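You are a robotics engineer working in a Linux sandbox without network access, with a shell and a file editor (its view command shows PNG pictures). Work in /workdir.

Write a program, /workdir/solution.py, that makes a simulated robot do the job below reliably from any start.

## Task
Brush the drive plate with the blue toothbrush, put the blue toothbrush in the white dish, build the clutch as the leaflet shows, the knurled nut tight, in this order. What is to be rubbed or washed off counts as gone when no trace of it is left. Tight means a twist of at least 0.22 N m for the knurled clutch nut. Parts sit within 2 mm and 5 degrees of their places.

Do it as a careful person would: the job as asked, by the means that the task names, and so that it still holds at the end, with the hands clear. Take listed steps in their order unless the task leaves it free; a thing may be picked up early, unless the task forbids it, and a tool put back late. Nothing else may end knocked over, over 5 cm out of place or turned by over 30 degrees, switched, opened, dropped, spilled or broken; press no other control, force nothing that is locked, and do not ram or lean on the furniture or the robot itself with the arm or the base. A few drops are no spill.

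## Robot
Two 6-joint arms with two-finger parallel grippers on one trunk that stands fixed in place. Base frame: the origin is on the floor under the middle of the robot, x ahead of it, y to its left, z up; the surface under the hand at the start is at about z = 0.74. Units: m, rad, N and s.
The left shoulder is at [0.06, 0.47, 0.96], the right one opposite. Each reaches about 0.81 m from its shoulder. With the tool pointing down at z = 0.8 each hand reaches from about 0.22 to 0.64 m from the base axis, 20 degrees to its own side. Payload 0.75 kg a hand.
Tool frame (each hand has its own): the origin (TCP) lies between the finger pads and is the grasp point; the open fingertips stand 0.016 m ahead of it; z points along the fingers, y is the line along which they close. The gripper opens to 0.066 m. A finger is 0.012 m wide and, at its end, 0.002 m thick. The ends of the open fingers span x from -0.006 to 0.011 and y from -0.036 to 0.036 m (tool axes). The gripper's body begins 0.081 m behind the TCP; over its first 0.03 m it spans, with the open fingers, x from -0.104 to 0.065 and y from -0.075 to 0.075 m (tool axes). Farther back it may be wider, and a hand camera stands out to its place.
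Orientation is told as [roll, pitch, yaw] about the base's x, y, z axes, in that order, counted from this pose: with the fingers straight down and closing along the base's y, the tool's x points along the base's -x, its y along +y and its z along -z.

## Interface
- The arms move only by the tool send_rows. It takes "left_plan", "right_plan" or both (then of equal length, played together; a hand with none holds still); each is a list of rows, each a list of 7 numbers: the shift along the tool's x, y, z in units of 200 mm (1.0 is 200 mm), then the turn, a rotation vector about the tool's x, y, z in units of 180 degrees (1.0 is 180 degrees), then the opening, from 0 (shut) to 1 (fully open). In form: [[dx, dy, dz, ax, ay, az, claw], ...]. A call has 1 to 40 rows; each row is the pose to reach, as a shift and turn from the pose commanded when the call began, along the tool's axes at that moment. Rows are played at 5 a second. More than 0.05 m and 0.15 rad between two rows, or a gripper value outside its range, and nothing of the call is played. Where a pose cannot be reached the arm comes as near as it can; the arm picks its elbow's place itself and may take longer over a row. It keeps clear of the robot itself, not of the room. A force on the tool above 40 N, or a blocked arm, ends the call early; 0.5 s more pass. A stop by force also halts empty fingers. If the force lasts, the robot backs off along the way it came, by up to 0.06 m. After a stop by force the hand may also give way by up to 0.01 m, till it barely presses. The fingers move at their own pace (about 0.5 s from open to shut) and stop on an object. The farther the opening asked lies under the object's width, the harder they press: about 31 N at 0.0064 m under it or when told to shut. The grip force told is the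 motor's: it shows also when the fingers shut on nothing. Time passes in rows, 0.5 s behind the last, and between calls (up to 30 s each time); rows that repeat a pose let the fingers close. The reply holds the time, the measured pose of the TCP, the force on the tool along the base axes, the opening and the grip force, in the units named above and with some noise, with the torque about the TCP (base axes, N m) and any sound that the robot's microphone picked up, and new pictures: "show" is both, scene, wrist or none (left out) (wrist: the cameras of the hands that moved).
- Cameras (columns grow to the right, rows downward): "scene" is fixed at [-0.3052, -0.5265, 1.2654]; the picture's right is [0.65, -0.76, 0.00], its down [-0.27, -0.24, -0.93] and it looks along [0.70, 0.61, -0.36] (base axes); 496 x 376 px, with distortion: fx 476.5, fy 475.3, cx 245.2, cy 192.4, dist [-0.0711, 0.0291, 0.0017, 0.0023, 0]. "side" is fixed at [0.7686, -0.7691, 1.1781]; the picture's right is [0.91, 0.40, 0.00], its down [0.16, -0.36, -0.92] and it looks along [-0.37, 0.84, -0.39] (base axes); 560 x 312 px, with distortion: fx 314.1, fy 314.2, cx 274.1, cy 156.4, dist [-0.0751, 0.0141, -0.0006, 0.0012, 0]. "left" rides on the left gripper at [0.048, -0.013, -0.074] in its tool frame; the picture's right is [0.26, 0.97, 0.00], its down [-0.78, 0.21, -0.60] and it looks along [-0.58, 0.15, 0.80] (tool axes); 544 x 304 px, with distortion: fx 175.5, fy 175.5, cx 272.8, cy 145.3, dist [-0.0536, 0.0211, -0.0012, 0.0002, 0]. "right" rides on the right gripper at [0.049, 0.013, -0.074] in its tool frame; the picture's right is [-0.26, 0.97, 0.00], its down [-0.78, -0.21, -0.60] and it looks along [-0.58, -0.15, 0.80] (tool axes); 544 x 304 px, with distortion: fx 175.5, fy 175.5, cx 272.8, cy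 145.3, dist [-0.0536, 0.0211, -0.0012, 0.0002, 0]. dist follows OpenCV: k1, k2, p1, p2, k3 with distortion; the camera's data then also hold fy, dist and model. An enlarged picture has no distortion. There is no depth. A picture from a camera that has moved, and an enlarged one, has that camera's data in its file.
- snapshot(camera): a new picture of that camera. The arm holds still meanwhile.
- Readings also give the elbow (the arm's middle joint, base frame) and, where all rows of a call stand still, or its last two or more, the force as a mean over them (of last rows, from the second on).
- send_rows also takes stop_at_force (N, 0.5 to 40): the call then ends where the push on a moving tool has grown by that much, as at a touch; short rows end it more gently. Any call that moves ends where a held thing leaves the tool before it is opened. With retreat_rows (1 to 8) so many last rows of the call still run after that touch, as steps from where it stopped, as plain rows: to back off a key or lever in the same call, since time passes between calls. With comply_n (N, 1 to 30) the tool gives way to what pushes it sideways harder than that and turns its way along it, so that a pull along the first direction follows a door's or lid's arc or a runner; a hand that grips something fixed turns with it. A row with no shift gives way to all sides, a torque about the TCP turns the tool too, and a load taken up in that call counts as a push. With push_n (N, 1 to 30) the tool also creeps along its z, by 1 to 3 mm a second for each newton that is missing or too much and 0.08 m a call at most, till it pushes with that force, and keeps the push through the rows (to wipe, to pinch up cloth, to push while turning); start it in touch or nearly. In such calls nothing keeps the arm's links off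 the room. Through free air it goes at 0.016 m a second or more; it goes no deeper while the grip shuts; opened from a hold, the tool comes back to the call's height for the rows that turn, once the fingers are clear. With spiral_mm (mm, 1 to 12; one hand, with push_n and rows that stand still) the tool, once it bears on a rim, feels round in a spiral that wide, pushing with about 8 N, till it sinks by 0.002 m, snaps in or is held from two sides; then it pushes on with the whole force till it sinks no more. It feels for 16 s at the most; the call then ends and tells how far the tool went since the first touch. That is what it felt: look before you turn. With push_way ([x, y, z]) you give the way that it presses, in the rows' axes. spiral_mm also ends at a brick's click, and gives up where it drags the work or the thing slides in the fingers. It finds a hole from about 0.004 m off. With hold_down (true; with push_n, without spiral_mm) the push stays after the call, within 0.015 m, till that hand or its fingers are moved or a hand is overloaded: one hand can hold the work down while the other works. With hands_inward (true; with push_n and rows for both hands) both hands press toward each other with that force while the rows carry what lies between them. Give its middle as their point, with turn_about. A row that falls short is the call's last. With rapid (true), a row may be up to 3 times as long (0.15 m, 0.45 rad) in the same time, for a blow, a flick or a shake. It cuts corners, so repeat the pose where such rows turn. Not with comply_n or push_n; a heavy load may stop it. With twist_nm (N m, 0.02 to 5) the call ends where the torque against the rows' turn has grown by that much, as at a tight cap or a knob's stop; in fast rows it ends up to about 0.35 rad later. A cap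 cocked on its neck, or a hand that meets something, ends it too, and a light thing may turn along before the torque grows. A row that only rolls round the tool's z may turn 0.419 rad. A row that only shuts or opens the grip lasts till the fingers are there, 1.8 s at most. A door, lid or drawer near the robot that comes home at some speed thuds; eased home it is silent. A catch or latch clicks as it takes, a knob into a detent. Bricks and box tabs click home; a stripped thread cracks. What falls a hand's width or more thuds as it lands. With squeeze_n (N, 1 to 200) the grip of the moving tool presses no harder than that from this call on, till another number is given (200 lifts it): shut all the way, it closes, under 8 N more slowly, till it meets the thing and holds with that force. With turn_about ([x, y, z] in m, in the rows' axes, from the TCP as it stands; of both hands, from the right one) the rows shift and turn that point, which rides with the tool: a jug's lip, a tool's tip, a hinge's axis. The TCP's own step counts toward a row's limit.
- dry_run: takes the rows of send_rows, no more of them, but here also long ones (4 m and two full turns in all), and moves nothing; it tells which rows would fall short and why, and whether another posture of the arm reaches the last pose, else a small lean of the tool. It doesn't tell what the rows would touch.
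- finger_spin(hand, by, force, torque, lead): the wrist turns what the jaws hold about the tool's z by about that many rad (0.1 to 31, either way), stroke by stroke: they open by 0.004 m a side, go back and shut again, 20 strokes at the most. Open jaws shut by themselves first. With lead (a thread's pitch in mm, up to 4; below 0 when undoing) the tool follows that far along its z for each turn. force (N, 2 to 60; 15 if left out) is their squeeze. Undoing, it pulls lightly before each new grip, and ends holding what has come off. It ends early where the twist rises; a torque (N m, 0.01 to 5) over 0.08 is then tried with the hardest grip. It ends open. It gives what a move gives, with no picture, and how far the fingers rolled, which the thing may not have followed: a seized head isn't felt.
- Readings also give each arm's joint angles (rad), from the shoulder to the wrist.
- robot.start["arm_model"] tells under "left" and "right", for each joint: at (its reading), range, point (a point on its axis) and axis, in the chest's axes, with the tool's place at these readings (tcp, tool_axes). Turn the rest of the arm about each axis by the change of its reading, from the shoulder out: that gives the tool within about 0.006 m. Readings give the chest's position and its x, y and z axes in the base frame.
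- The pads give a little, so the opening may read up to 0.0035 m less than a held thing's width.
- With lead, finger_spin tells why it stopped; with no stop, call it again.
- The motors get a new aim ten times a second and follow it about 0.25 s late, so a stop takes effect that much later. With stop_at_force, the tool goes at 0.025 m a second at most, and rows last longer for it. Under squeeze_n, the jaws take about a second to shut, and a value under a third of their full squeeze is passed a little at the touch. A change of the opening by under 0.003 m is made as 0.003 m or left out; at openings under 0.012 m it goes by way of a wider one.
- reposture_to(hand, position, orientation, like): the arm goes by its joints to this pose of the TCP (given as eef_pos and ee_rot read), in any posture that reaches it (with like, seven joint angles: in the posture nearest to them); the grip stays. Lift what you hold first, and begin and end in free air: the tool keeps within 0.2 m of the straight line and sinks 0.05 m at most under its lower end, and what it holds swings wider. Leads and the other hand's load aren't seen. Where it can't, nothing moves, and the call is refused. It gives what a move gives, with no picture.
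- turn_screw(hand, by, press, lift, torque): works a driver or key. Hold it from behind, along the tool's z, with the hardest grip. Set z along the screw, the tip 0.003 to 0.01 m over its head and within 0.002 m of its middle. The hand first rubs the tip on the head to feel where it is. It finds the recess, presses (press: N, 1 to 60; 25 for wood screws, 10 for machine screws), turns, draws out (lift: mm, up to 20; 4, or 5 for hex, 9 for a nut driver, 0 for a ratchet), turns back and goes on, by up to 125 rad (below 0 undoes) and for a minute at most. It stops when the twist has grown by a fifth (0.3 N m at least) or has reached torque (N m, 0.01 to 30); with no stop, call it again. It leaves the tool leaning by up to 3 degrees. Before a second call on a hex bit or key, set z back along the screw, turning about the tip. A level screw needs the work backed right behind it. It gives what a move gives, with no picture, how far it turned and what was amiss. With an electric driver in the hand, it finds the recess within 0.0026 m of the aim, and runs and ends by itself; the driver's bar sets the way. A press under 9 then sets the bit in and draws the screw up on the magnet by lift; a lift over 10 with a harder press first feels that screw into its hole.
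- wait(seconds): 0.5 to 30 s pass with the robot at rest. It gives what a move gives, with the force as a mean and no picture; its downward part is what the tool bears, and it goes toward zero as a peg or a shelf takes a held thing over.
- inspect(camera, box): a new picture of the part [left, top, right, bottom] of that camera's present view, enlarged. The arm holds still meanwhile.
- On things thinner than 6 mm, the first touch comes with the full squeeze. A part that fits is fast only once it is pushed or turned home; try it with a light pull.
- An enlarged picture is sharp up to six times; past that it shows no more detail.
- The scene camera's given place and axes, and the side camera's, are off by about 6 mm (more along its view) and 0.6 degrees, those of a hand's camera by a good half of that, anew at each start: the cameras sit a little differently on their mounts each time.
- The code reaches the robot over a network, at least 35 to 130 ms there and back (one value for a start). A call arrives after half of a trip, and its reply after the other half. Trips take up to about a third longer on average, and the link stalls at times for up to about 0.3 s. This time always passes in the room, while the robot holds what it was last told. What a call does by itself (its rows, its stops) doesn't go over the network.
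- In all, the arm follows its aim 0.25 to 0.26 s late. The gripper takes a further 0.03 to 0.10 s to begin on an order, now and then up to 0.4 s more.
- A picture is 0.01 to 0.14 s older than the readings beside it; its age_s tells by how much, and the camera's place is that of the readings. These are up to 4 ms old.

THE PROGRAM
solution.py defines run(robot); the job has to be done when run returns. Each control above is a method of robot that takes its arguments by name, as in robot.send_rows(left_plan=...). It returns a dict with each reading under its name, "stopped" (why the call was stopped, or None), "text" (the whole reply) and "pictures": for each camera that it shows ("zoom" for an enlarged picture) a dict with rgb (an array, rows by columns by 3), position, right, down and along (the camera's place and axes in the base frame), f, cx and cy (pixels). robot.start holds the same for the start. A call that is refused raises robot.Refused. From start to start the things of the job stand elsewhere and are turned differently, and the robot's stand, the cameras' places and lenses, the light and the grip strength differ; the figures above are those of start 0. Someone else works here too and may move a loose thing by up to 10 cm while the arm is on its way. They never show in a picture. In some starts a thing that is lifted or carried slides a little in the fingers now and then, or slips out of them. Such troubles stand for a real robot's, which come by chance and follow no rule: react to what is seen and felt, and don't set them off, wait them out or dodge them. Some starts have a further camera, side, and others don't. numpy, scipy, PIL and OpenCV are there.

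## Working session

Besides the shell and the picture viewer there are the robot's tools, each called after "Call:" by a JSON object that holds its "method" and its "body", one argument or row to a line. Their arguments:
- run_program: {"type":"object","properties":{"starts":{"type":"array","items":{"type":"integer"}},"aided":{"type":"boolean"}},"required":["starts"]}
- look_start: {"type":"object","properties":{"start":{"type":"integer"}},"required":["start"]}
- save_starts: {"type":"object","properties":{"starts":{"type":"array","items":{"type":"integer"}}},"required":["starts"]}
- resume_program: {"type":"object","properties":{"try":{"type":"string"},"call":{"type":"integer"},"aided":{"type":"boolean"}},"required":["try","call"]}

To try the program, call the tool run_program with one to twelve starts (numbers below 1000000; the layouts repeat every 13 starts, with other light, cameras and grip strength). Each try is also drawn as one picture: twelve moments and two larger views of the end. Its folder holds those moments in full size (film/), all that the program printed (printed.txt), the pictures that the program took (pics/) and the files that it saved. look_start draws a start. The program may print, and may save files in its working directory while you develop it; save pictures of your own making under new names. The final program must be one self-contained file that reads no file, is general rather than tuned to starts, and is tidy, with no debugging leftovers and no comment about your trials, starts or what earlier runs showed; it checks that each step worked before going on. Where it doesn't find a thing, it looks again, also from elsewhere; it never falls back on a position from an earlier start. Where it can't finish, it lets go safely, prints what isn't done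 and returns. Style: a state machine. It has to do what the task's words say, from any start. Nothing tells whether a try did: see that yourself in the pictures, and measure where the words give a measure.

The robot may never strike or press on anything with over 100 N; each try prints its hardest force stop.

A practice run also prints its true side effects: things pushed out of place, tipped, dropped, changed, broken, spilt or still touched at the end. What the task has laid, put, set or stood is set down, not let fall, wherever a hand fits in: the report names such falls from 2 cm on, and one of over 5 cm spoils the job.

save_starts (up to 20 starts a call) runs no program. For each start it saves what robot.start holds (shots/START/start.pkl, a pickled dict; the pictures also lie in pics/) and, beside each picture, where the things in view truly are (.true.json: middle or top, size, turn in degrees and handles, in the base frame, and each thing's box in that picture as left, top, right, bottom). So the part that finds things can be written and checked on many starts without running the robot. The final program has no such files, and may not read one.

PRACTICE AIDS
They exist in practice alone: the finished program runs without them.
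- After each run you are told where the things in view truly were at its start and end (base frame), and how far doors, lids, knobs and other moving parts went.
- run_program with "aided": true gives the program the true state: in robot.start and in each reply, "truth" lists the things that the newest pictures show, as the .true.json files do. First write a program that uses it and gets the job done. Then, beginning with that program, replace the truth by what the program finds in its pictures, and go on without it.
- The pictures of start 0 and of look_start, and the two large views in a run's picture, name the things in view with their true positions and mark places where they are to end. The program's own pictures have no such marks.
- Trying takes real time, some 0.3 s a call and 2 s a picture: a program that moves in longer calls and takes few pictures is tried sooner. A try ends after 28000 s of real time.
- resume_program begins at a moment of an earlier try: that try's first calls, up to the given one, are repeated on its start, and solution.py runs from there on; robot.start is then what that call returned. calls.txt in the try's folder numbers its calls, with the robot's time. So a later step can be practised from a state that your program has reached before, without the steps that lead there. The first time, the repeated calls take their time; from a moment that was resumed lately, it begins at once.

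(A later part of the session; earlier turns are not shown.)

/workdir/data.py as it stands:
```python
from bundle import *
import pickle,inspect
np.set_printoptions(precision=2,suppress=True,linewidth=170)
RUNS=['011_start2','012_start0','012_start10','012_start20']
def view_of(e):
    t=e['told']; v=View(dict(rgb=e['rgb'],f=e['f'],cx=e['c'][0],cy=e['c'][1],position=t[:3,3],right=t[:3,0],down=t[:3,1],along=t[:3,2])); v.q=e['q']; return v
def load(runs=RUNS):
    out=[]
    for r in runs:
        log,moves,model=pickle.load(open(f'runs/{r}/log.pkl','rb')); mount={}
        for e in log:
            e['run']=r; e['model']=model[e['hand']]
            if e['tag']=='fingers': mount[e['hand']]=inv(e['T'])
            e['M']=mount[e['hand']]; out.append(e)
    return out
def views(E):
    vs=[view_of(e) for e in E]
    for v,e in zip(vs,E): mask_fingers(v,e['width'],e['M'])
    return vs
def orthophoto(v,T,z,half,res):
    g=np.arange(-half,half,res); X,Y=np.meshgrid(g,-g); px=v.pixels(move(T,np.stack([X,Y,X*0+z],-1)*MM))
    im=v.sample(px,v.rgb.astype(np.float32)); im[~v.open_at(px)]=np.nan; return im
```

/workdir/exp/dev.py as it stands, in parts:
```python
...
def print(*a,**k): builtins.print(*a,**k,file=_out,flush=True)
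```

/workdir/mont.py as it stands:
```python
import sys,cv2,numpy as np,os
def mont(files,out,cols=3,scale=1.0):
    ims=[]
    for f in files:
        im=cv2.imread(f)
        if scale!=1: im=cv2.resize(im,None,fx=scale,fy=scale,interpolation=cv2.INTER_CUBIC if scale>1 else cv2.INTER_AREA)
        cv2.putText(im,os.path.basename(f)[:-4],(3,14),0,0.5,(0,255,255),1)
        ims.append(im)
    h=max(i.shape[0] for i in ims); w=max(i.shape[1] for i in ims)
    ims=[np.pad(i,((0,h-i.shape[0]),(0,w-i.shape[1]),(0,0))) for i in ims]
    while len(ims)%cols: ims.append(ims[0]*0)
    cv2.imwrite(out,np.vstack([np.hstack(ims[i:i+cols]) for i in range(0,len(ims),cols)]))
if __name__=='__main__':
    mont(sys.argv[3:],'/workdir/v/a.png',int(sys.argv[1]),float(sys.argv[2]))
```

Call:
{"method": "run_program", "body": {
  "starts": [0,2,7,10],
  "aided": true
}}

```text
start 0: the program crashed; ended at 588 s after 347 calls; force stops 0; side effects: none; picture: runs/020_start0/film.png
truly, at the start (base frame, m): blue toothbrush middle [0.425, -0.091, 0.755], turned -1.0 degrees; drive plate middle [0.376, 0.01, 0.757], turned 92.0 degrees; brush dish top [0.516, -0.233, 0.744], turned -61.0 degrees; friction disc middle [0.624, 0.383, 0.756], turned -93.0 degrees; steel disc middle [0.602, 0.032, 0.755], turned -97.0 degrees; friction disc middle [0.5, 0.594, 0.756], turned -87.0 degrees; clutch spring middle [0.588, 0.644, 0.751], turned 51.0 degrees; clutch spring middle [0.304, 0.544, 0.751], turned 44.0 degrees; clutch spring middle [0.342, 0.492, 0.751], turned 169.0 degrees; clutch spring middle [0.517, 0.097, 0.751], turned 39.0 degrees; clutch spring middle [0.529, 0.368, 0.751], turned -132.0 degrees; clutch spring middle [0.641, 0.242, 0.751], turned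 62.0 degrees; clutch spring middle [0.585, 0.112, 0.751], turned -40.0 degrees; spring cover middle [0.434, 0.395, 0.746], turned 138.0 degrees; knurled clutch nut middle [0.382, 0.213, 0.747], turned 6.0 degrees; brush rest middle [0.404, -0.091, 0.748], turned 0.0 degrees
truly, at the end (base frame, m): blue toothbrush middle [0.425, -0.091, 0.755], turned -1.0 degrees; drive plate middle [0.52, 0.22, 0.809], turned -90.0 degrees; brush dish top [0.516, -0.233, 0.744], turned -61.0 degrees; friction disc middle [0.624, 0.383, 0.756], turned -93.0 degrees; steel disc middle [0.602, 0.032, 0.755], turned -97.0 degrees; friction disc middle [0.5, 0.594, 0.756], turned -87.0 degrees; clutch spring middle [0.513, 0.182, 0.804], turned 48.0 degrees; clutch spring middle [0.505, 0.255, 0.797], turned -143.0 degrees; clutch spring middle [0.641, 0.242, 0.751], turned 62.0 degrees; clutch spring middle [0.585, 0.112, 0.751], turned -40.0 degrees; spring cover middle [0.434, 0.395, 0.746], turned 138.0 degrees; knurled clutch nut middle [0.382, 0.213, 0.747], turned 6.0 degrees; wooden rest middle [0.624, 0.383, 0.747], turned -93.0 degrees; leaflet middle [0.814, 0.26, 0.873], turned -91.0 degrees; wooden rest middle [0.602, 0.032, 0.747], turned -97.0 degrees; white dish middle [0.516, -0.233, 0.75], turned -61.0 degrees
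Traceback (most recent call last):
  File "solution.py", line 959, in run
    (brushing if g.lay in(7,10,9,8) else body)(g,L,R)
    ~~~~~~~~~~~~~~~~~~~~~~~~~~~~~~~~~~~~~~~~~~^^^^^^^
  File "solution.py", line 1073, in body
    spring(g,L,p,P,i,T[i] if i<len(T) else ())
    ~~~~~~^^^^^^^^^^^^^^^^^^^^^^^^^^^^^^^^^^^^
  File "solution.py", line 1008, in spring
    G=g.pick(arm,part,lambda:flat(0,0,0,g.home_yaw(arm,part.T)-yaw_of(part.T))@grasp(0,.011,.017),.028); yaw=np.arctan2(-G[0,1],G[1,1])
  File "solution.py", line 949, in pick
    arm.ease(); arm.grip(0,6,squeeze_n=squeeze); G=inv(part.T)@arm.tool; print('  closed',(move(arm.tool,TIP)-move(T,TIP))*1e3,arm.width,arm.reply[arm.name+'_gripper_force'])
                ~~~~~~~~^^^^^^^^^^^^^^^^^^^^^^^
  File "solution.py", line 718, in grip
    return self.send([self.goal] * rows, width / OPENING, **options)
           ~~~~~~~~~^^^^^^^^^^^^^^^^^^^^^^^^^^^^^^^^^^^^^^^^^^^^^^^^
  File "solution.py", line 611, in send
    self.read(self.robot.send_rows(**{self.name + "_plan": rows}, **options))
              ~~~~~~~~~~~~~~~~~~~~^^^^^^^^^^^^^^^^^^^^^^^^^^^^^^^^^^^^^^^^^^
Refused: row 1 steps farther than a row can; nothing moved

start 2: the program crashed; ended at 357 s after 239 calls; force stops 0; side effects: none; picture: runs/020_start2/film.png
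truly, at the start (base frame, m): blue toothbrush middle [0.462, -0.114, 0.755], turned -8.0 degrees; drive plate middle [0.371, 0.003, 0.757], turned -89.0 degrees; brush dish top [0.495, -0.28, 0.744], turned -87.0 degrees; friction disc middle [0.539, 0.347, 0.756], turned -101.0 degrees; steel disc middle [0.545, -0.008, 0.755], turned -91.0 degrees; friction disc middle [0.556, 0.535, 0.756], turned -97.0 degrees; clutch spring middle [0.316, 0.533, 0.751], turned 36.0 degrees; clutch spring middle [0.382, 0.44, 0.751], turned 0.0 degrees; clutch spring middle [0.549, 0.113, 0.751], turned -105.0 degrees; clutch spring middle [0.286, 0.372, 0.751], turned -103.0 degrees; clutch spring middle [0.434, 0.36, 0.751], turned 1.0 degrees; clutch spring middle [0.38, 0.307, 0.751], turned -161.0 degrees; clutch spring middle [0.359, 0.647, 0.751], turned -68.0 degrees; spring cover middle [0.283, 0.278, 0.746], turned -120.0 degrees; knurled clutch nut middle [0.275, 0.129, 0.747], turned 34.0 degrees; brush rest middle [0.441, -0.111, 0.748], turned -8.0 degrees
truly, at the end (base frame, m): blue toothbrush middle [0.462, -0.114, 0.755], turned -8.0 degrees; drive plate middle [0.47, 0.171, 0.809], turned -90.0 degrees; brush dish top [0.495, -0.28, 0.744], turned -87.0 degrees; friction disc middle [0.54, 0.348, 0.756], turned -108.0 degrees; steel disc middle [0.534, -0.006, 0.755], turned -107.0 degrees; friction disc middle [0.47, 0.171, 0.788], turned -136.0 degrees; clutch spring middle [0.467, 0.133, 0.801], turned -18.0 degrees; clutch spring middle [0.497, 0.145, 0.801], turned -29.0 degrees; clutch spring middle [0.549, 0.113, 0.751], turned -105.0 degrees; clutch spring middle [0.286, 0.372, 0.751], turned -103.0 degrees; clutch spring middle [0.434, 0.36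, 0.751], turned 1.0 degrees; clutch spring middle [0.38, 0.307, 0.751], turned -161.0 degrees; clutch spring middle [0.359, 0.647, 0.751], turned -68.0 degrees; spring cover middle [0.283, 0.278, 0.746], turned -120.0 degrees; knurled clutch nut middle [0.275, 0.129, 0.747], turned 34.0 degrees; wooden rest middle [0.544, -0.008, 0.747], turned -91.0 degrees
Traceback (most recent call last):
  File "solution.py", line 959, in run
    (brushing if g.lay in(7,10,9,8) else body)(g,L,R)
    ~~~~~~~~~~~~~~~~~~~~~~~~~~~~~~~~~~~~~~~~~~^^^^^^^
  File "solution.py", line 1073, in body
    spring(g,L,p,P,i,T[i] if i<len(T) else ())
    ~~~~~~^^^^^^^^^^^^^^^^^^^^^^^^^^^^^^^^^^^^
  File "solution.py", line 1008, in spring
    G=g.pick(arm,part,lambda:flat(0,0,0,g.home_yaw(arm,part.T)-yaw_of(part.T))@grasp(0,.011,.017),.028); yaw=np.arctan2(-G[0,1],G[1,1])
  File "solution.py", line 949, in pick
    arm.ease(); arm.grip(0,6,squeeze_n=squeeze); G=inv(part.T)@arm.tool; print('  closed',(move(arm.tool,TIP)-move(T,TIP))*1e3,arm.width,arm.reply[arm.name+'_gripper_force'])
                ~~~~~~~~^^^^^^^^^^^^^^^^^^^^^^^
  File "solution.py", line 718, in grip
    return self.send([self.goal] * rows, width / OPENING, **options)
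           ~~~~~~~~~^^^^^^^^^^^^^^^^^^^^^^^^^^^^^^^^^^^^^^^^^^^^^^^^
  File "solution.py", line 611, in send
    self.read(self.robot.send_rows(**{self.name + "_plan": rows}, **options))
              ~~~~~~~~~~~~~~~~~~~~^^^^^^^^^^^^^^^^^^^^^^^^^^^^^^^^^^^^^^^^^^
Refused: row 1 steps farther than a row can; nothing moved

start 7: the program ran to its end; ended at 396 s after 182 calls; force stops 0; side effects: none; picture: runs/020_start7/film.png
truly, at the start (base frame, m): blue toothbrush middle [0.438, -0.199, 0.755], turned -2.0 degrees; drive plate middle [0.358, -0.05, 0.757], turned 122.0 degrees; brush dish top [0.439, -0.312, 0.744], turned -78.0 degrees; friction disc middle [0.583, 0.262, 0.756], turned -92.0 degrees; steel disc middle [0.556, -0.103, 0.755], turned -84.0 degrees; friction disc middle [0.551, 0.5, 0.756], turned -71.0 degrees; clutch spring middle [0.662, 0.23, 0.751], turned -114.0 degrees; clutch spring middle [0.533, 0.373, 0.751], turned 74.0 degrees; clutch spring middle [0.373, 0.439, 0.751], turned -143.0 degrees; clutch spring middle [0.435, 0.417, 0.751], turned 108.0 degrees; clutch spring middle [0.684, 0.355, 0.751], turned -84.0 degrees; clutch spring middle [0.352, 0.5, 0.751], turned 101.0 degrees; clutch spring middle [0.403, 0.455, 0.751], turned 3.0 degrees; spring cover middle [0.432, 0.319, 0.746], turned -56.0 degrees; knurled clutch nut middle [0.636, 0.151, 0.747], turned -5.0 degrees; brush rest middle [0.416, -0.198, 0.748], turned -2.0 degrees
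truly, at the end (base frame, m): blue toothbrush middle [0.449, -0.311, 0.763], turned 105.0 degrees; drive plate middle [0.357, -0.051, 0.757], turned 122.0 degrees; brush dish top [0.44, -0.312, 0.744], turned -78.0 degrees; friction disc middle [0.583, 0.262, 0.756], turned -92.0 degrees; steel disc middle [0.556, -0.103, 0.755], turned -84.0 degrees; friction disc middle [0.551, 0.5, 0.756], turned -71.0 degrees; clutch spring middle [0.662, 0.23, 0.751], turned -114.0 degrees; clutch spring middle [0.533, 0.373, 0.751], turned 74.0 degrees; clutch spring middle [0.373, 0.439, 0.751], turned -143.0 degrees; clutch spring middle [0.435, 0.417, 0.751], turned 108.0 degrees; clutch spring middle [0.684, 0.355, 0.751], turned -84.0 degrees; clutch spring middle [0.352, 0.5, 0.751], turned 101.0 degrees; clutch spring middle [0.403, 0.455, 0.751], turned 3.0 degrees; spring cover middle [0.432, 0.319, 0.746], turned -56.0 degrees; knurled clutch nut middle [0.636, 0.151, 0.747], turned -5.0 degrees; wooden rest middle [0.551, 0.5, 0.747], turned -71.0 degrees

start 10: the program ran to its end; ended at 390 s after 181 calls; force stops 0; side effects: none; picture: runs/020_start10/film.png
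truly, at the start (base frame, m): blue toothbrush middle [0.355, -0.188, 0.755], turned -2.0 degrees; drive plate middle [0.337, -0.042, 0.757], turned -31.0 degrees; brush dish top [0.404, -0.291, 0.744], turned -87.0 degrees; friction disc middle [0.549, 0.277, 0.756], turned -75.0 degrees; steel disc middle [0.571, -0.051, 0.755], turned -111.0 degrees; friction disc middle [0.456, 0.501, 0.756], turned -68.0 degrees; clutch spring middle [0.573, 0.46, 0.751], turned 26.0 degrees; clutch spring middle [0.359, 0.258, 0.751], turned 105.0 degrees; clutch spring middle [0.284, 0.461, 0.751], turned 134.0 degrees; clutch spring middle [0.406, 0.237, 0.751], turned 169.0 degrees; clutch spring middle [0.268, 0.529, 0.751], turned -136.0 degrees; clutch spring middle [0.622, 0.508, 0.751], turned 22.0 degrees; clutch spring middle [0.435, 0.215, 0.751], turned 108.0 degrees; spring cover middle [0.307, 0.122, 0.746], turned -62.0 degrees; knurled clutch nut middle [0.317, 0.316, 0.747], turned -3.0 degrees; brush rest middle [0.334, -0.187, 0.748], turned -2.0 degrees
truly, at the end (base frame, m): blue toothbrush middle [0.406, -0.295, 0.758], turned 93.0 degrees; drive plate middle [0.332, -0.087, 0.757], turned -49.0 degrees; brush dish top [0.408, -0.307, 0.744], turned -87.0 degrees; friction disc middle [0.549, 0.277, 0.756], turned -75.0 degrees; steel disc middle [0.571, -0.051, 0.755], turned -111.0 degrees; friction disc middle [0.456, 0.501, 0.756], turned -68.0 degrees; clutch spring middle [0.573, 0.46, 0.751], turned 26.0 degrees; clutch spring middle [0.359, 0.258, 0.751], turned 105.0 degrees; clutch spring middle [0.284, 0.461, 0.751], turned 134.0 degrees; clutch spring middle [0.406, 0.237, 0.751], turned 169.0 degrees; clutch spring middle [0.268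, 0.529, 0.751], turned -136.0 degrees; clutch spring middle [0.622, 0.508, 0.751], turned 22.0 degrees; clutch spring middle [0.435, 0.215, 0.751], turned 108.0 degrees; spring cover middle [0.307, 0.122, 0.746], turned -62.0 degrees; knurled clutch nut middle [0.317, 0.316, 0.747], turned -3.0 degrees; wooden rest middle [0.456, 0.501, 0.747], turned -68.0 degrees
```

```bash
cd /workdir; cat runs/020_start7/out.txt | cut -c1-220
```

```text
 sight drive plate 0.30 0.74 249 innov [ 6.74  7.55  1.77  2.91 -4.33  1.33]
 sight drive plate 0.31 0.67 214 innov [ 1.6  -0.64  0.71 -0.79  0.78 -0.26]
 sight drive plate 0.37 0.76 262 innov [-1.56  1.22 -0.78  0.49 -0.19 -0.02]
 sight drive plate 0.36 0.69 220 innov [-0.81 -0.94  0.4  -0.54  0.54 -0.29]
 sight drive plate 0.38 0.75 235 innov [-0.5  -0.21 -0.04  0.25 -0.02 -0.01]
gauge [ 15.93 -10.44  -0.06] 120.49675843645025
brush {'name': 'blue toothbrush', 'centre': [0.438, -0.199, 0.755], 'size': [0.19, 0.016, 0.015], 'yaw': -2.0, 'tilt': 177, 'foot_top_z': [0.744, 0.766]}
at grasp [-0.78 -0.29 -0.78]
closed 0.0086 [{'name': 'blue toothbrush', 'centre': [0.438, -0.196, 0.755], 'size': [0.19, 0.016, 0.015], 'yaw': 0.0, 'tilt': 176, 'foot_top_z': [0.744, 0.765]}]
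lifted 0.0084 [{'name': 'blue toothbrush', 'centre': [0.437, -0.195, 0.802], 'size': [0.19, 0.016, 0.015], 'yaw': 0.0, 'tilt': 175, 'foot_top_z': [0.791, 0.814]}] [ 453.16 -208.81  802.69   -0.11    0.47   -1.79]
lane 0.0 0.05 True 118.7
  probe 0.01 [-0.3  49.    9.81] [1.4 1.7 2. ] [-0.1   0.02  0.02] 0.0084 
    [([0.275, -0.082, 0.763], 174)]
  probe 0.008 [-0.54 49.06  8.11] [ 0.6 -0.2  2.3] [-0.15  0.09  0.01] 0.0084 
    [([0.275, -0.082, 0.762], 174)]
  probe 0.006 [-0.85 48.92  6.06] [-0.2  0.1  3. ] [-0.06  0.01  0.03] 0.0084 
    [([0.275, -0.083, 0.76], 174)]
  probe 0.004 [-0.57 49.48  4.05] [-0.5 -0.7  2.9] [-0.05  0.02  0.03] 0.0084 
    [([0.274, -0.082, 0.758], 175)]
  probe 0.002 [-0.69 49.37  2.24] [ 0.  -1.3  2.2] [-0.07  0.01 -0.01] 0.0084 
    [([0.274, -0.082, 0.756], 175)]
  probe 0 [-0.72 49.36  0.69] [-0.1 -1.   3.2] [-0.07  0.03 -0.04] 0.0084 
    [([0.274, -0.082, 0.754], 175)]
  probe 0.004 [-2.4  48.63  0.6 ] [ 0.6  0.9 -4.3] [ 0.13 -0.09  0.  ] 0.0084 
    [([0.274, -0.084, 0.755], 175)]
  probe 0.01 [-3.22 48.41  5.75] [ 0.1  0.5 -5. ] [ 0.13 -0.07  0.06] 0.0084 
    [([0.274, -0.084, 0.76], 175)]
  down [-1.07 49.88  2.96] [-0.6 -1.5  1.7] [ 0.04 -0.06  0.03] 0.0084 
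  rubbed [-1.36 48.58  3.64] [-2.4 -3.7  0.5] [ 0.08 -0.07  0.02] 0.0084 
    [([0.276, -0.083, 0.772], 54.0, 175), ([0.358, -0.05, 0.757], 122.0, 0)]
lane 0.0 0.037 True 142.5
  down [-2.52 35.65  1.33] [-0.3 -1.5  2.2] [-0.1   0.09 -0.02] 0.0084 
  rubbed [-0.67 36.44  3.38] [-2.2 -3.6  1.1] [ 0.11 -0.06  0.03] 0.0084 
    [([0.286, -0.089, 0.772], 54.0, 174), ([0.358, -0.05, 0.757], 122.0, 0)]
lane 0.0 0.025 True 155.2
  down [-1.77 25.52  2.59] [-0.7  0.3  0.9] [-0.17  0.09  0.05] 0.0084 
  rubbed [-0.87 26.61  3.53] [-2.9 -3.6  0.9] [ 0.1  -0.13 -0.01] 0.0084 
    [([0.294, -0.096, 0.772], 55.0, 174), ([0.358, -0.05, 0.757], 122.0, 0)]
lane 0.0 -0.025 True 169.8
  down [ -1.65 -25.24   2.33] [ 0.3 -0.3  1.6] [-0.11  0.09  0.03] 0.0084 
  rubbed [  0.09 -24.69   2.73] [-3.5 -3.7  1. ] [ 0.11 -0.04 -0.04] 0.0084 
    [([0.335, -0.124, 0.771], 55.0, 174), ([0.356, -0.05, 0.757], 122.0, 0)]
lane 0.0 -0.037 True 185.1
  down [  0.08 -37.21   3.15] [1.  0.5 2. ] [-0.13  0.11  0.03] 0.0084 
  rubbed [ -1.53 -36.75   3.15] [-2.9 -3.5  1.1] [ 0.14 -0.1  -0.03] 0.0084 
    [([0.342, -0.132, 0.771], 55.0, 173), ([0.356, -0.05, 0.757], 122.0, 0)]
lane 0.0 -0.05 True 197.8
  down [ -0.74 -48.14   3.49] [0.4 0.7 1.7] [-0.12  0.08  0.03] 0.0084 
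  rubbed [ -1.73 -49.04   3.44] [-3.9 -3.2  0.7] [ 0.04 -0.09 -0.03] 0.0084 
    [([0.353, -0.14, 0.771], 55.0, 174), ([0.356, -0.05, 0.757], 122.0, 0)]
lane 50.0 -0.025 True 212.7
  down [ -1.83 -23.25   0.4 ] [-2.  -0.3  2.8] [-0.1   0.18  0.05] 0.0084 
  rubbed [ -1.5  -24.42   2.09] [-3.7 -3.6  0.6] [ 0.02 -0.12 -0.06] 0.0084 
    [([0.399, -0.115, 0.768], 105.0, 172), ([0.356, -0.05, 0.757], 122.0, 0)]
lane 50.0 -0.037 True 233.1
  down [ -1.9  -36.25   2.81] [-0.2 -1.2  1.3] [-0.03  0.14  0.04] 0.0084 
  rubbed [  0.01 -36.68   4.26] [-5.  -2.3  0.3] [ 0.09 -0.09 -0.07] 0.0084 
    [([0.412, -0.112, 0.768], 105.0, 172), ([0.356, -0.05, 0.757], 122.0, 0)]
lane 50.0 -0.05 True 246.0
  down [ -0.78 -47.75   0.76] [-2.4 -1.7  1.4] [-0.06  0.15  0.06] 0.0084 
  rubbed [  1.16 -50.3    3.39] [-4.8 -3.4  1. ] [ 0.1  -0.1  -0.04] 0.0084 
    [([0.422, -0.108, 0.767], 105.0, 171), ([0.356, -0.05, 0.757], 122.0, 0)]
lane -50.0 0.025 True 265.0
  down [-1.13 25.76  3.39] [1.1 0.7 1. ] [-0.09  0.06 -0.06] 0.0084 
  rubbed [ 2.62 22.84  3.04] [-1.8 -4.9  1.6] [0.05 0.01 0.03] 0.0084 
    [([0.282, -0.032, 0.769], 4.0, 172), ([0.357, -0.051, 0.757], 122.0, 0)]
lane -50.0 0.037 True 285.6
  down [-0.01 36.75  3.91] [-0.2  0.4  2. ] [-0.09  0.1  -0.09] 0.0084 
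  rubbed [-0.11 35.6   2.18] [-2.2 -5.2  1.4] [ 0.13 -0.06  0.04] 0.0084 
    [([0.28, -0.021, 0.767], 5.0, 172), ([0.357, -0.051, 0.757], 122.0, 0)]
lane -50.0 0.05 True 298.6
  down [-2.   48.67  0.95] [-0.4 -1.7  1.3] [-0.1   0.08  0.  ] 0.0084 
  rubbed [ 0.81 48.99  2.97] [-2.  -7.   0.8] [ 0.12 -0.05  0.03] 0.0084 
    [([0.28, -0.008, 0.767], 4.0, 172), ([0.357, -0.051, 0.757], 122.0, 0)]
  near [-39.39  -0.67   3.38] [-2.7 -3.3  1.1] [ 0.1  -0.05 -0.01] 0.0084 
  near [-40.17  12.87   4.49] [-2.8 -3.5  0.8] [ 0.12 -0.08  0.04] 0.0084 
  near [-39.07 -11.45   3.7 ] [-1.5 -2.7  1.2] [ 0.08 -0.12  0.02] 0.0084 
[{'name': 'blue toothbrush', 'centre': [0.301, -0.15, 0.797], 'size': [0.19, 0.016, 0.015], 'yaw': 55.0, 'tilt': 171, 'foot_top_z': [0.781, 0.814]}] [ 315.21 -156.91  797.83   -1.84    3.2    52.44]
put [-9.2 -3.2 24.8] [{'name': 'blue toothbrush', 'centre': [0.449, -0.311, 0.764], 'size': [0.19, 0.016, 0.015], 'yaw': 104.0, 'tilt': 169, 'foot_top_z': [0.747, 0.78]}]
[{'name': 'blue toothbrush', 'centre': [0.449, -0.311, 0.763], 'size': [0.19, 0.016, 0.015], 'yaw': 105.0, 'tilt': 175, 'foot_top_z': [0.749, 0.778]}]
 sight drive plate 0.31 0.71 243 innov [-0.01  0.13 -0.08  0.19 -0.15 -1.53]
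 sight drive plate 0.36 0.70 227 innov [ 1.24  0.43  0.17 -0.03  0.12 -0.08]
 sight drive plate 0.41 0.78 267 innov [-0.84  0.66 -0.19  0.13 -0.39 -0.04]
 sight drive plate 0.36 0.68 216 innov [-0.2  -0.56  0.09 -0.26  0.08 -0.05]
 sight drive plate 0.39 0.76 240 innov [-0.15 -0.14 -0.11  0.22 -0.   -0.04]
```

```bash
cd /workdir; ls runs/020_start7 | tr '\n' ' '; cat > o2.py <<'E'
from data import *
import warnings,sys; warnings.simplefilter('ignore')
ims=[]
for r in sys.argv[1:]:
    E=[e for e in pickle.load(open(f'runs/{r}/log.pkl','rb'))['log'] if e['tag']=='drive plate']; vs=views(E)
    o=[orthophoto(v,e['Ts'][0],6.15,66,.3) for v,e in zip(vs,E)]
    a,b=np.nanmedian(o[:5],0),np.nanmedian(o[5:],0)
    ims.append(np.nan_to_num(np.hstack([a,b,128+2*(cv2.GaussianBlur(np.nan_to_num(b-a),(0,0),3))])))
cv2.imwrite('v/a.png',(np.vstack(ims)[:,:,::-1]*1.2).clip(0,255).astype(np.uint8))
E
python3 o2.py 020_start7 020_start10
```

```text
calls.txt d001_survey.png d002_survey.png d003_survey.png d004_survey.png d005_survey.png d006_survey.png d007_survey.png d008_survey.png d009_survey.png d010_survey.png d011_survey.png d012_survey.png d013_before.png d014_before.png d015_driveplate.png d016_driveplate.png d017_driveplate.png d018_driveplate.png d019_driveplate.png d020_brush.png d021_brush.png d022_brush.png d023_brush.png d024_dish.png d025_dish.png d026_overbrush.png d027_heldbrush.png d028_heldside.png d029_probed.png d030_held.png d031_between.png d032_held.png d033_between.png d034_held.png d035_between.png d036_dishafter.png d037_driveplate.png d038_driveplate.png d039_driveplate.png d040_driveplate.png d041_driveplate.png d042_after.png d043_after.png film film.png log.pkl out.txt pics printed.txt solution.py 
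```

View /workdir/v/a.png

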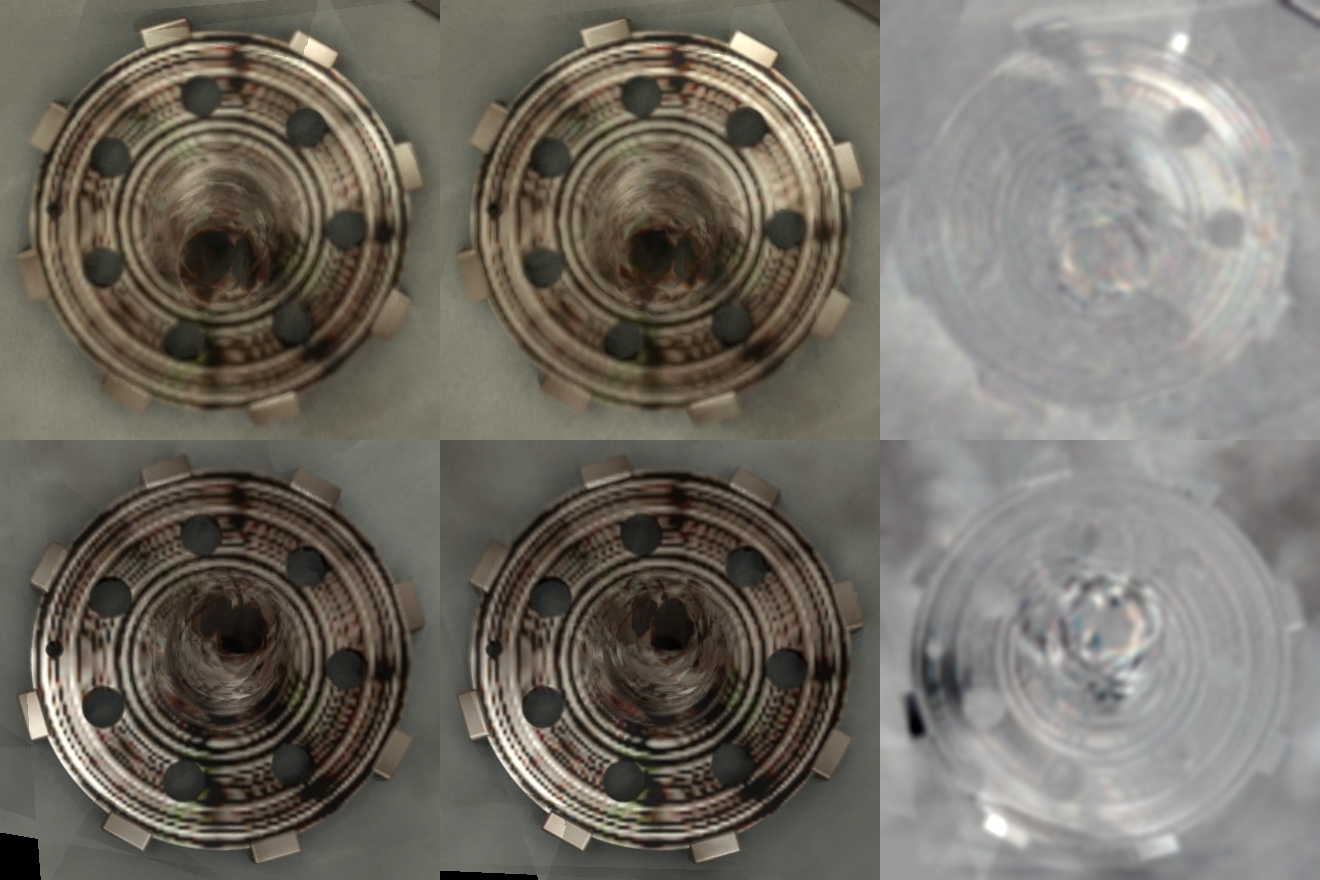

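```bash
cd /workdir; cat runs/020_start10/out.txt | cut -c1-200 | sed -n 6,95p; cd runs/020_start7; python3 ../../mont.py 3 0.8 d013* d042* d028* d020* d021* d023* d026* d027* d029* d024* d036* d031*
```

```text
gauge [ 5.07 -1.77 -0.25] -31.062494197506254
brush {'name': 'blue toothbrush', 'centre': [0.355, -0.188, 0.755], 'size': [0.19, 0.016, 0.015], 'yaw': -2.0, 'tilt': 177, 'foot_top_z': [0.744, 0.766]}
at grasp [-0.92 -0.14 -1.05]
closed 0.0105 [{'name': 'blue toothbrush', 'centre': [0.355, -0.188, 0.755], 'size': [0.19, 0.016, 0.015], 'yaw': -2.0, 'tilt': 177, 'foot_top_z': [0.744, 0.766]}]
lifted 0.0105 [{'name': 'blue toothbrush', 'centre': [0.357, -0.186, 0.805], 'size': [0.19, 0.016, 0.015], 'yaw': -2.0, 'tilt': 177, 'foot_top_z': [0.794, 0.816]}] [ 361.35 -187.33  804.54   -0.21    
lane 0.0 0.05 True 121.0
  probe 0.01 [-0.96 50.51  9.43] [-0.3 -0.4  2.2] [-0.14  0.03  0.02] 0.0101 
    [([0.255, -0.075, 0.765], 174)]
  probe 0.008 [-1.03 50.83  7.42] [-0.7 -1.8  1.4] [-0.11  0.01  0.03] 0.0101 
    [([0.255, -0.075, 0.763], 174)]
  probe 0.006 [-0.88 50.95  5.33] [0.1 0.3 1.8] [-0.1   0.01  0.03] 0.0101 
    [([0.256, -0.074, 0.761], 175)]
  probe 0.004 [-1.31 50.91  3.73] [ 0.6 -0.2  2.1] [-0.09 -0.03  0.05] 0.0097 
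    [([0.255, -0.075, 0.76], 175)]
  probe 0.002 [-1.24 50.84  1.01] [-0.5 -0.6  2.1] [-0.05 -0.04  0.06] 0.0097 
    [([0.255, -0.075, 0.758], 176)]
  probe 0 [-1.9  50.78 -1.32] [-1.  -1.3  2. ] [-0.1   0.    0.02] 0.0097 
    [([0.255, -0.075, 0.757], 176)]
  probe 0.004 [-2.23 50.19  1.07] [ 1.4  2.6 -2.8] [-0.12  0.08 -0.03] 0.0097 
    [([0.255, -0.076, 0.759], 176)]
  probe 0.01 [-0.39 50.55  6.93] [-0.3 -0.6 -3.1] [ 0.15 -0.03  0.  ] 0.0097 
    [([0.256, -0.074, 0.765], 176)]
  down [ 1.51 50.71  5.24] [0.8 1.3 1. ] [-0.14  0.04  0.02] 0.0097 
  rubbed [ 0.44 49.76  2.21] [-1.9 -3.8  1. ] [ 0.07 -0.09  0.03] 0.0097 
    [([0.257, -0.073, 0.776], 57.0, 176), ([0.337, -0.042, 0.757], -31.0, 0)]
lane 0.0 0.037 True 147.7
  down [-0.54 35.51  4.35] [0.4 1.1 1.3] [-0.19  0.05  0.  ] 0.0097 
  rubbed [ 1.68 38.58  4.26] [-1.7 -3.8  1.8] [ 0.11 -0.1  -0.04] 0.0097 
    [([0.266, -0.079, 0.777], 57.0, 173), ([0.337, -0.042, 0.757], -31.0, 0)]
lane 0.0 0.025 True 160.9
  down [-0.87 24.7   3.74] [1.3 0.3 2.5] [-0.17  0.04 -0.01] 0.0097 
  rubbed [ 1.34 25.71  6.7 ] [-2.3 -3.2  0.7] [ 0.12 -0.07 -0.03] 0.0097 
    [([0.277, -0.087, 0.777], 57.0, 173), ([0.337, -0.042, 0.757], -31.0, 0)]
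lane 0.0 -0.025 True 176.1
  down [ -1.6  -24.84   1.79] [-0.8 -0.7  1.7] [-0.11  0.11 -0.07] 0.0097 
  rubbed [  0.65 -24.61   2.78] [-2.6 -3.6  1.2] [ 0.12 -0.05  0.  ] 0.009 
    [([0.318, -0.114, 0.778], 56.0, 166), ([0.315, -0.072, 0.757], -48.0, 0)]
lane 0.0 -0.037 True 191.8
  down [  0.12 -37.44   3.1 ] [0.7 0.  1.9] [-0.11  0.1  -0.01] 0.009 
  rubbed [  1.34 -36.46   4.22] [-2.3 -3.1  1.7] [ 0.08 -0.1  -0.04] 0.009 
    [([0.307, -0.149, 0.779], 57.0, 165), ([0.315, -0.072, 0.757], -48.0, 0)]
lane 0.0 -0.05 True 205.9
  down [ -0.16 -49.58   3.04] [0.6 0.  1.6] [-0.12  0.09  0.01] 0.009 
  rubbed [  0.32 -49.55   3.42] [-2.8 -3.3  2.1] [ 0.11 -0.08  0.02] 0.009 
    [([0.318, -0.156, 0.78], 57.0, 165), ([0.315, -0.072, 0.757], -48.0, 0)]
lane 50.0 -0.025 True 221.2
  down [  0.25 -23.93   3.81] [-0.2 -0.8  3.9] [-0.11  0.17 -0.04] 0.009 
  rubbed [  0.41 -25.32   3.38] [-2.3 -4.2  1.2] [ 0.08 -0.1   0.07] 0.0086 
    [([0.359, -0.132, 0.776], 106.0, 164), ([0.314, -0.074, 0.757], -49.0, 0)]
lane 50.0 -0.037 True 240.8
  down [ -1.27 -32.17   0.46] [-2.6 -2.9  1.9] [-0.12  0.07 -0.04] 0.0086 
  rubbed [  0.65 -37.9    3.85] [-4.2 -3.5  1.5] [ 0.09 -0.07  0.02] 0.0086 
    [([0.37, -0.13, 0.778], 107.0, 164), ([0.314, -0.074, 0.757], -49.0, 0)]
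lane 50.0 -0.05 True 254.1
  down [ -0.33 -49.43   2.99] [-0.1  1.   2. ] [-0.09  0.12  0.01] 0.0086 
  rubbed [  1.91 -49.29   3.1 ] [-3.8 -2.5  1.7] [ 0.08 -0.05  0.  ] 0.0086 
    [([0.381, -0.126, 0.777], 107.0, 164), ([0.314, -0.074, 0.757], -49.0, 0)]
lane -50.0 0.025 True 272.0
  down [20.61 17.28 26.16] [ 9.  -4.9 20.7] [-0.09 -0.2   0.16] 0.0035 
  rubbed [23.98 24.55 16.36] [-0.3 -4.8  1.4] [ 0.11 -0.1   0.1 ] 0.0031 
    [([0.266, -0.05, 0.795], 7.0, 89), ([0.328, -0.083, 0.757], -45.0, 0)]
lane -50.0 0.037 True 284.7
  down [11.4  39.76 14.61] [1.1 1.5 2.3] [-0.18  0.09  0.04] 0.0031 
  rubbed [11.49 39.34 12.89] [-1.8 -5.1  1.3] [ 0.1  -0.06  0.03] 0.0031 
    [([0.266, -0.048, 0.79], 7.0, 90), ([0.328, -0.083, 0.757], -45.0, 0)]
lane -50.0 0.05 True 298.1
  down [10.04 54.97 16.46] [ 2.5  0.9 10.9] [ 0.02 -0.13  0.15] 0.0031 
  rubbed [11.21 46.29  7.04] [-0.4 -5.6  1.6] [0.13 0.02 0.11] 0.0027 
    [([0.266, -0.04, 0.783], 7.0, 92), ([0.329, -0.089, 0.757], -50.0, 0)]
  near [-37.87   0.23   8.2 ] [-2.5 -4.1  1.2] [ 0.21 -0.12 -0.02] 0.0023 
  near [-38.62  11.3    8.29] [-1.2 -3.5  1.8] [ 0.14 -0.08 -0.03] 0.0023 
  near [-36.69 -11.86   7.63] [-2.5 -2.6  1.6] [ 0.13 -0.09 -0.02] 0.0023 
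[{'name': 'blue toothbrush', 'centre': [0.281, -0.176, 0.82], 'size': [0.19, 0.016, 0.015], 'yaw': 57.0, 'tilt': 94, 'foot_top_z': [0.809, 0.831]}] [ 286.05 -182.92  803.49   -0.72    2.     56.25]
put [0.1 0.1 1.6] [{'name': 'blue toothbrush', 'centre': [0.408, -0.295, 0.772], 'size': [0.19, 0.016, 0.015], 'yaw': 94.0, 'tilt': 95, 'foot_top_z': [0.756, 0.788]}]
[{'name': 'blue toothbrush', 'centre': [0.406, -0.295, 0.758], 'size': [0.19, 0.016, 0.015], 'yaw': 93.0, 'tilt': 178, 'foot_top_z': [0.749, 0.768]}]
 sight drive plate 0.37 0.87 295 innov [-0.    0.15  0.02 -0.16  0.1  -0.75]
 sight drive plate 0.35 0.76 249 innov [-0.7  -0.06  0.18 -0.07 -0.04  0.05]
 sight drive plate 0.42 0.82 278 innov [ 0.33 -0.65 -0.06 -0.08  0.17 -0.08]
 sight drive plate 0.37 0.78 245 innov [0.17 0.15 0.26 0.11 0.05 0.11]
 sight drive plate 0.41 0.78 243 innov [ 0.09  0.17  0.1  -0.09  0.08 -0.01]
```

View /workdir/v/a.png

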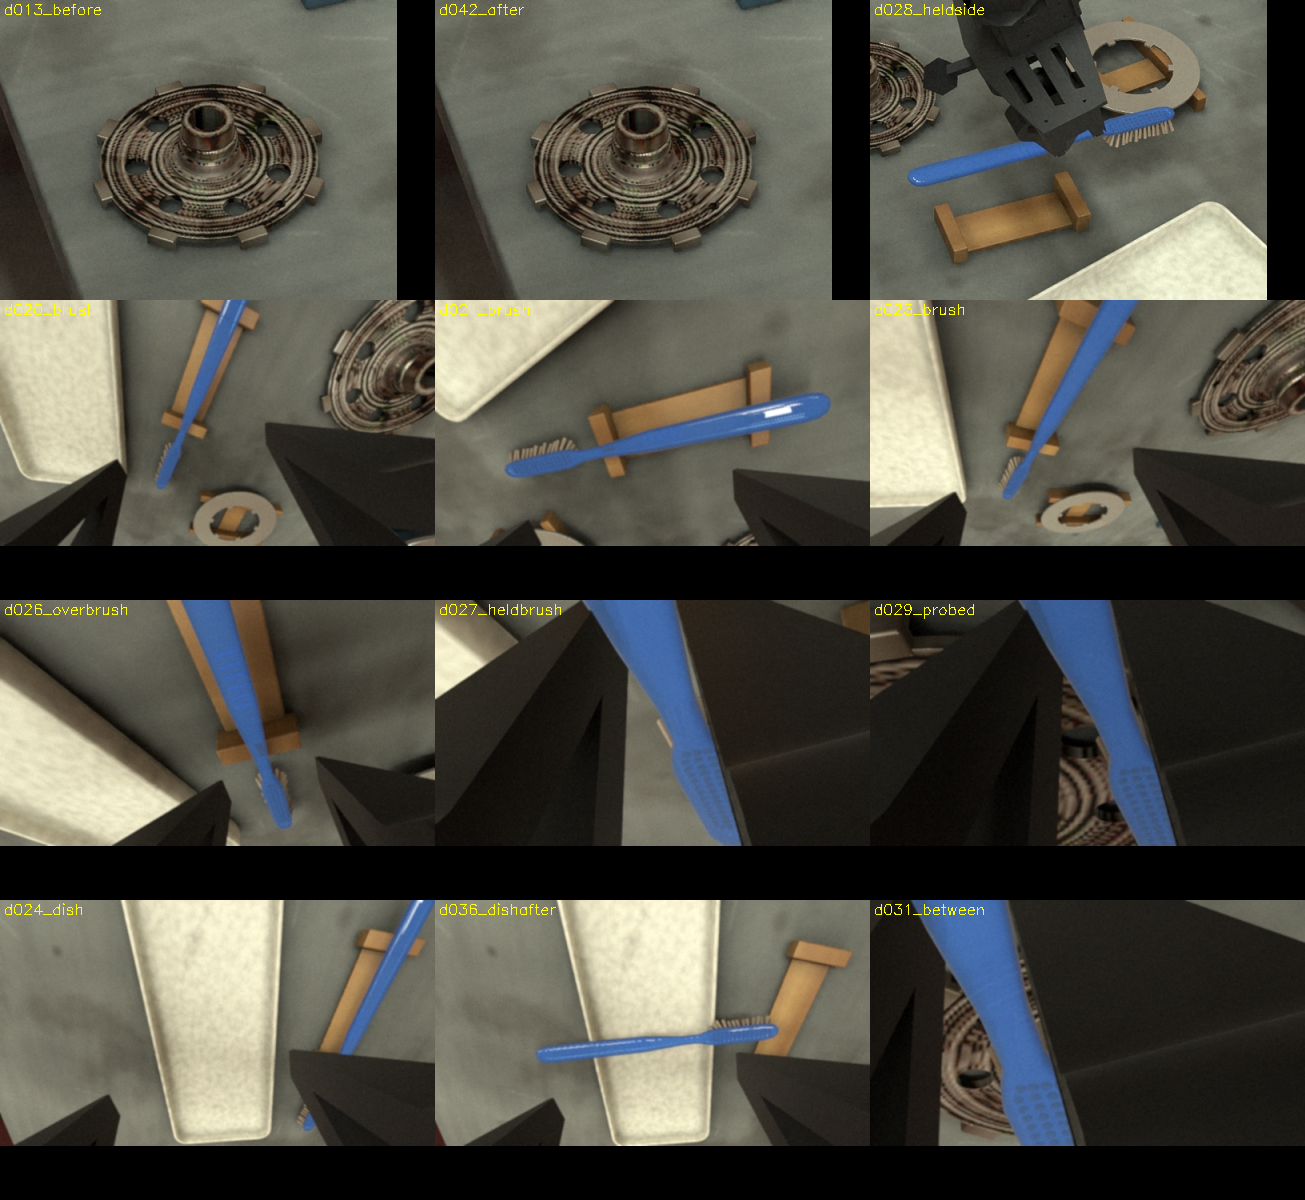

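```bash
cd /workdir; python3 - <<'E'
import cv2,numpy as np,glob
out=[]
for a,b in (('d013_before','d042_after'),('d014_before','d043_after')):
    A,B=[cv2.imread(f'runs/020_start7/{n}.png') for n in(a,b)]
    ga,gb=[cv2.cvtColor(x,cv2.COLOR_BGR2GRAY).astype(np.float32) for x in(A,B)]
    h,w=ga.shape; m=np.zeros((h,w),np.uint8); cv2.ellipse(m,(w//2,h//2+15),(w//4,h//5),0,0,360,255,-1)
    W=np.eye(2,3,dtype=np.float32); _,W=cv2.findTransformECC(ga,gb,W,cv2.MOTION_AFFINE,(3,200,1e-6),m,7); print(W)
    B=cv2.warpAffine(B,W,(w,h),flags=cv2.INTER_CUBIC+cv2.WARP_INVERSE_MAP)
    D=(128+3*cv2.GaussianBlur(B.astype(np.float32)-A,(0,0),1.5)).clip(0,255).astype(np.uint8)
    c=lambda x:cv2.resize(x[h//2-105:h//2+135,w//2-150:w//2+160],None,fx=1.45,fy=1.45,interpolation=cv2.INTER_CUBIC)
    out.append(np.hstack([c(A),c(B),c(D)]))
cv2.imwrite('v/a.png',np.vstack(out))
E
```

```text
[[ 1.0013192e+00 -2.0388961e-03 -1.6805342e+00]
 [ 8.0269598e-04  1.0011001e+00  2.0868053e+00]]
[[ 0.9967011   0.0069087  -0.9020419 ]
 [ 0.00101647  1.0004578   0.51479733]]
```

View /workdir/v/a.png

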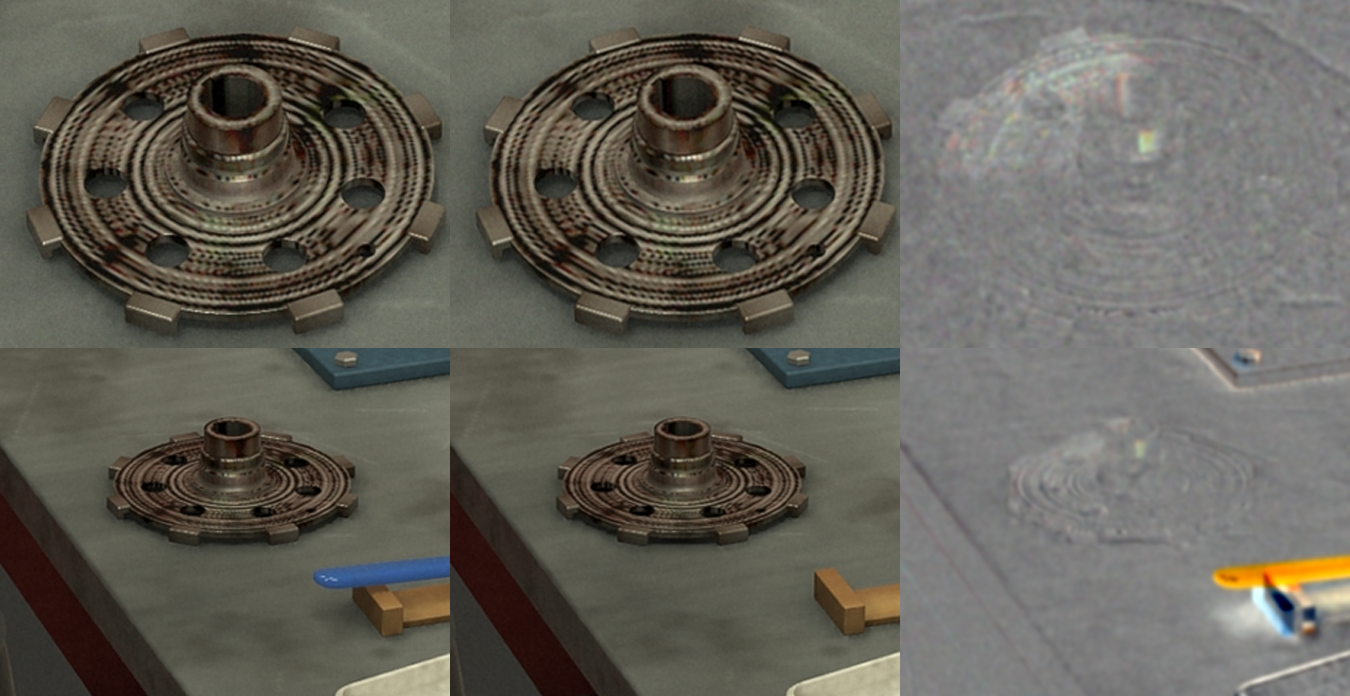

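View /workdir/runs/020_start7/film.png

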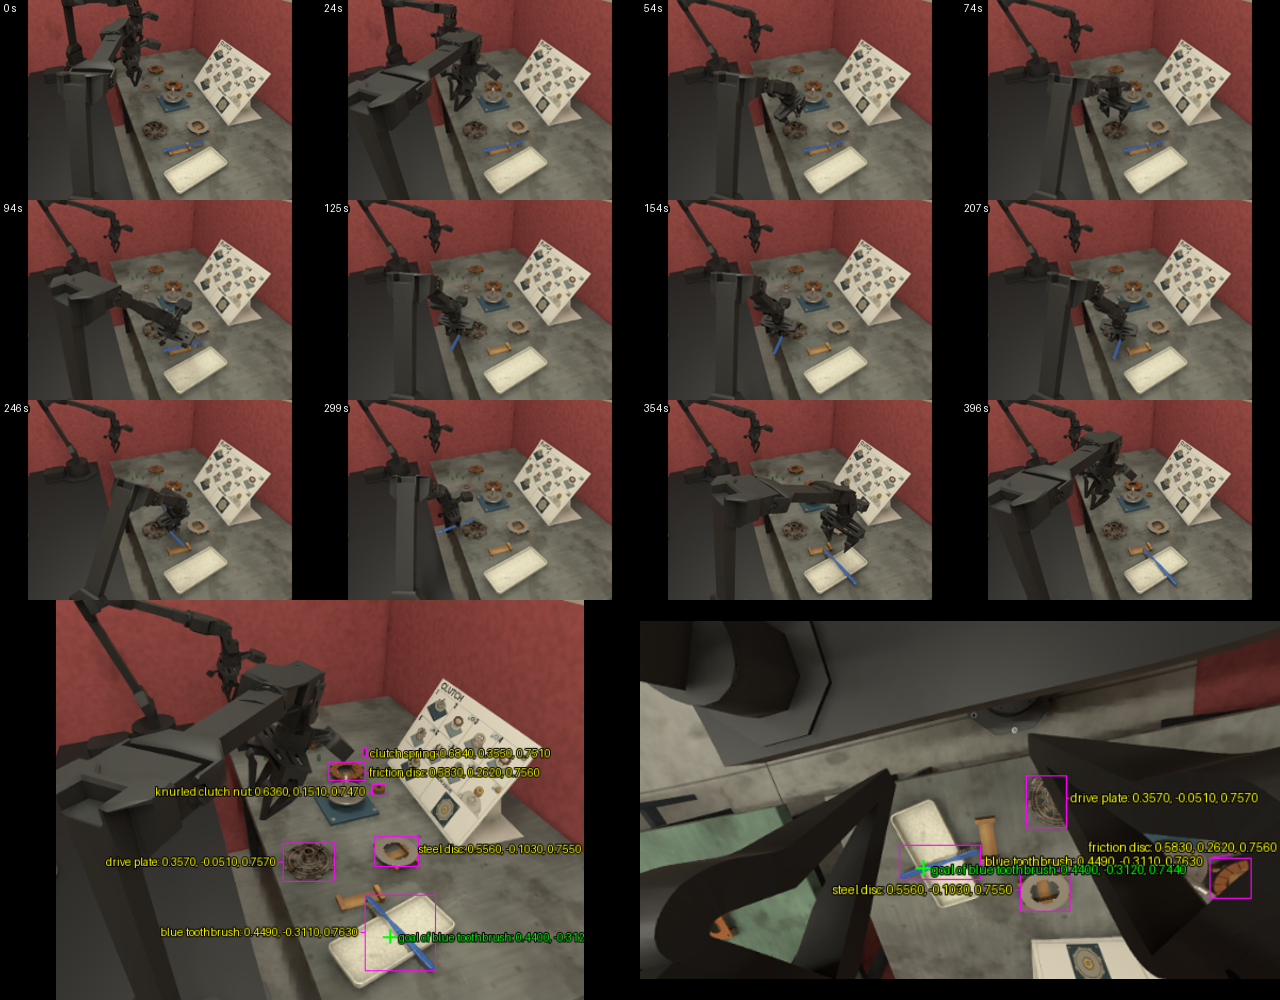

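```bash
cd /workdir; cat > o3.py <<'E'
from data import *
import warnings,sys; warnings.simplefilter('ignore')
def nb(a,s):
    m=np.isfinite(a).astype(np.float32); return np.where(m>0,cv2.GaussianBlur(np.nan_to_num(a),(0,0),s)/cv2.GaussianBlur(m,(0,0),s),np.nan)
ims=[]
for r in sys.argv[1:]:
    E=[e for e in pickle.load(open(f'runs/{r}/log.pkl','rb'))['log'] if e['tag']=='drive plate']; vs=views(E)
    o=[orthophoto(v,e['Ts'][0],6.15,66,.3) for v,e in zip(vs,E)]
    R=[np.log(nb(b,4)+3)-np.log(nb(a,4)+3) for a,b in zip(o[:5],o[5:])]
    R=[x-np.nanmedian(x,(0,1)) for x in R]
    ims=[np.nan_to_num(128+350*x) for x in R+[np.nanmedian(R,0)]]
cv2.imwrite('v/a.png',(np.vstack([np.hstack(ims[:3]),np.hstack(ims[3:])])[:,:,::-1]).clip(0,255).astype(np.uint8))
E
python3 o3.py 020_start7
```

```text
(no output)
```

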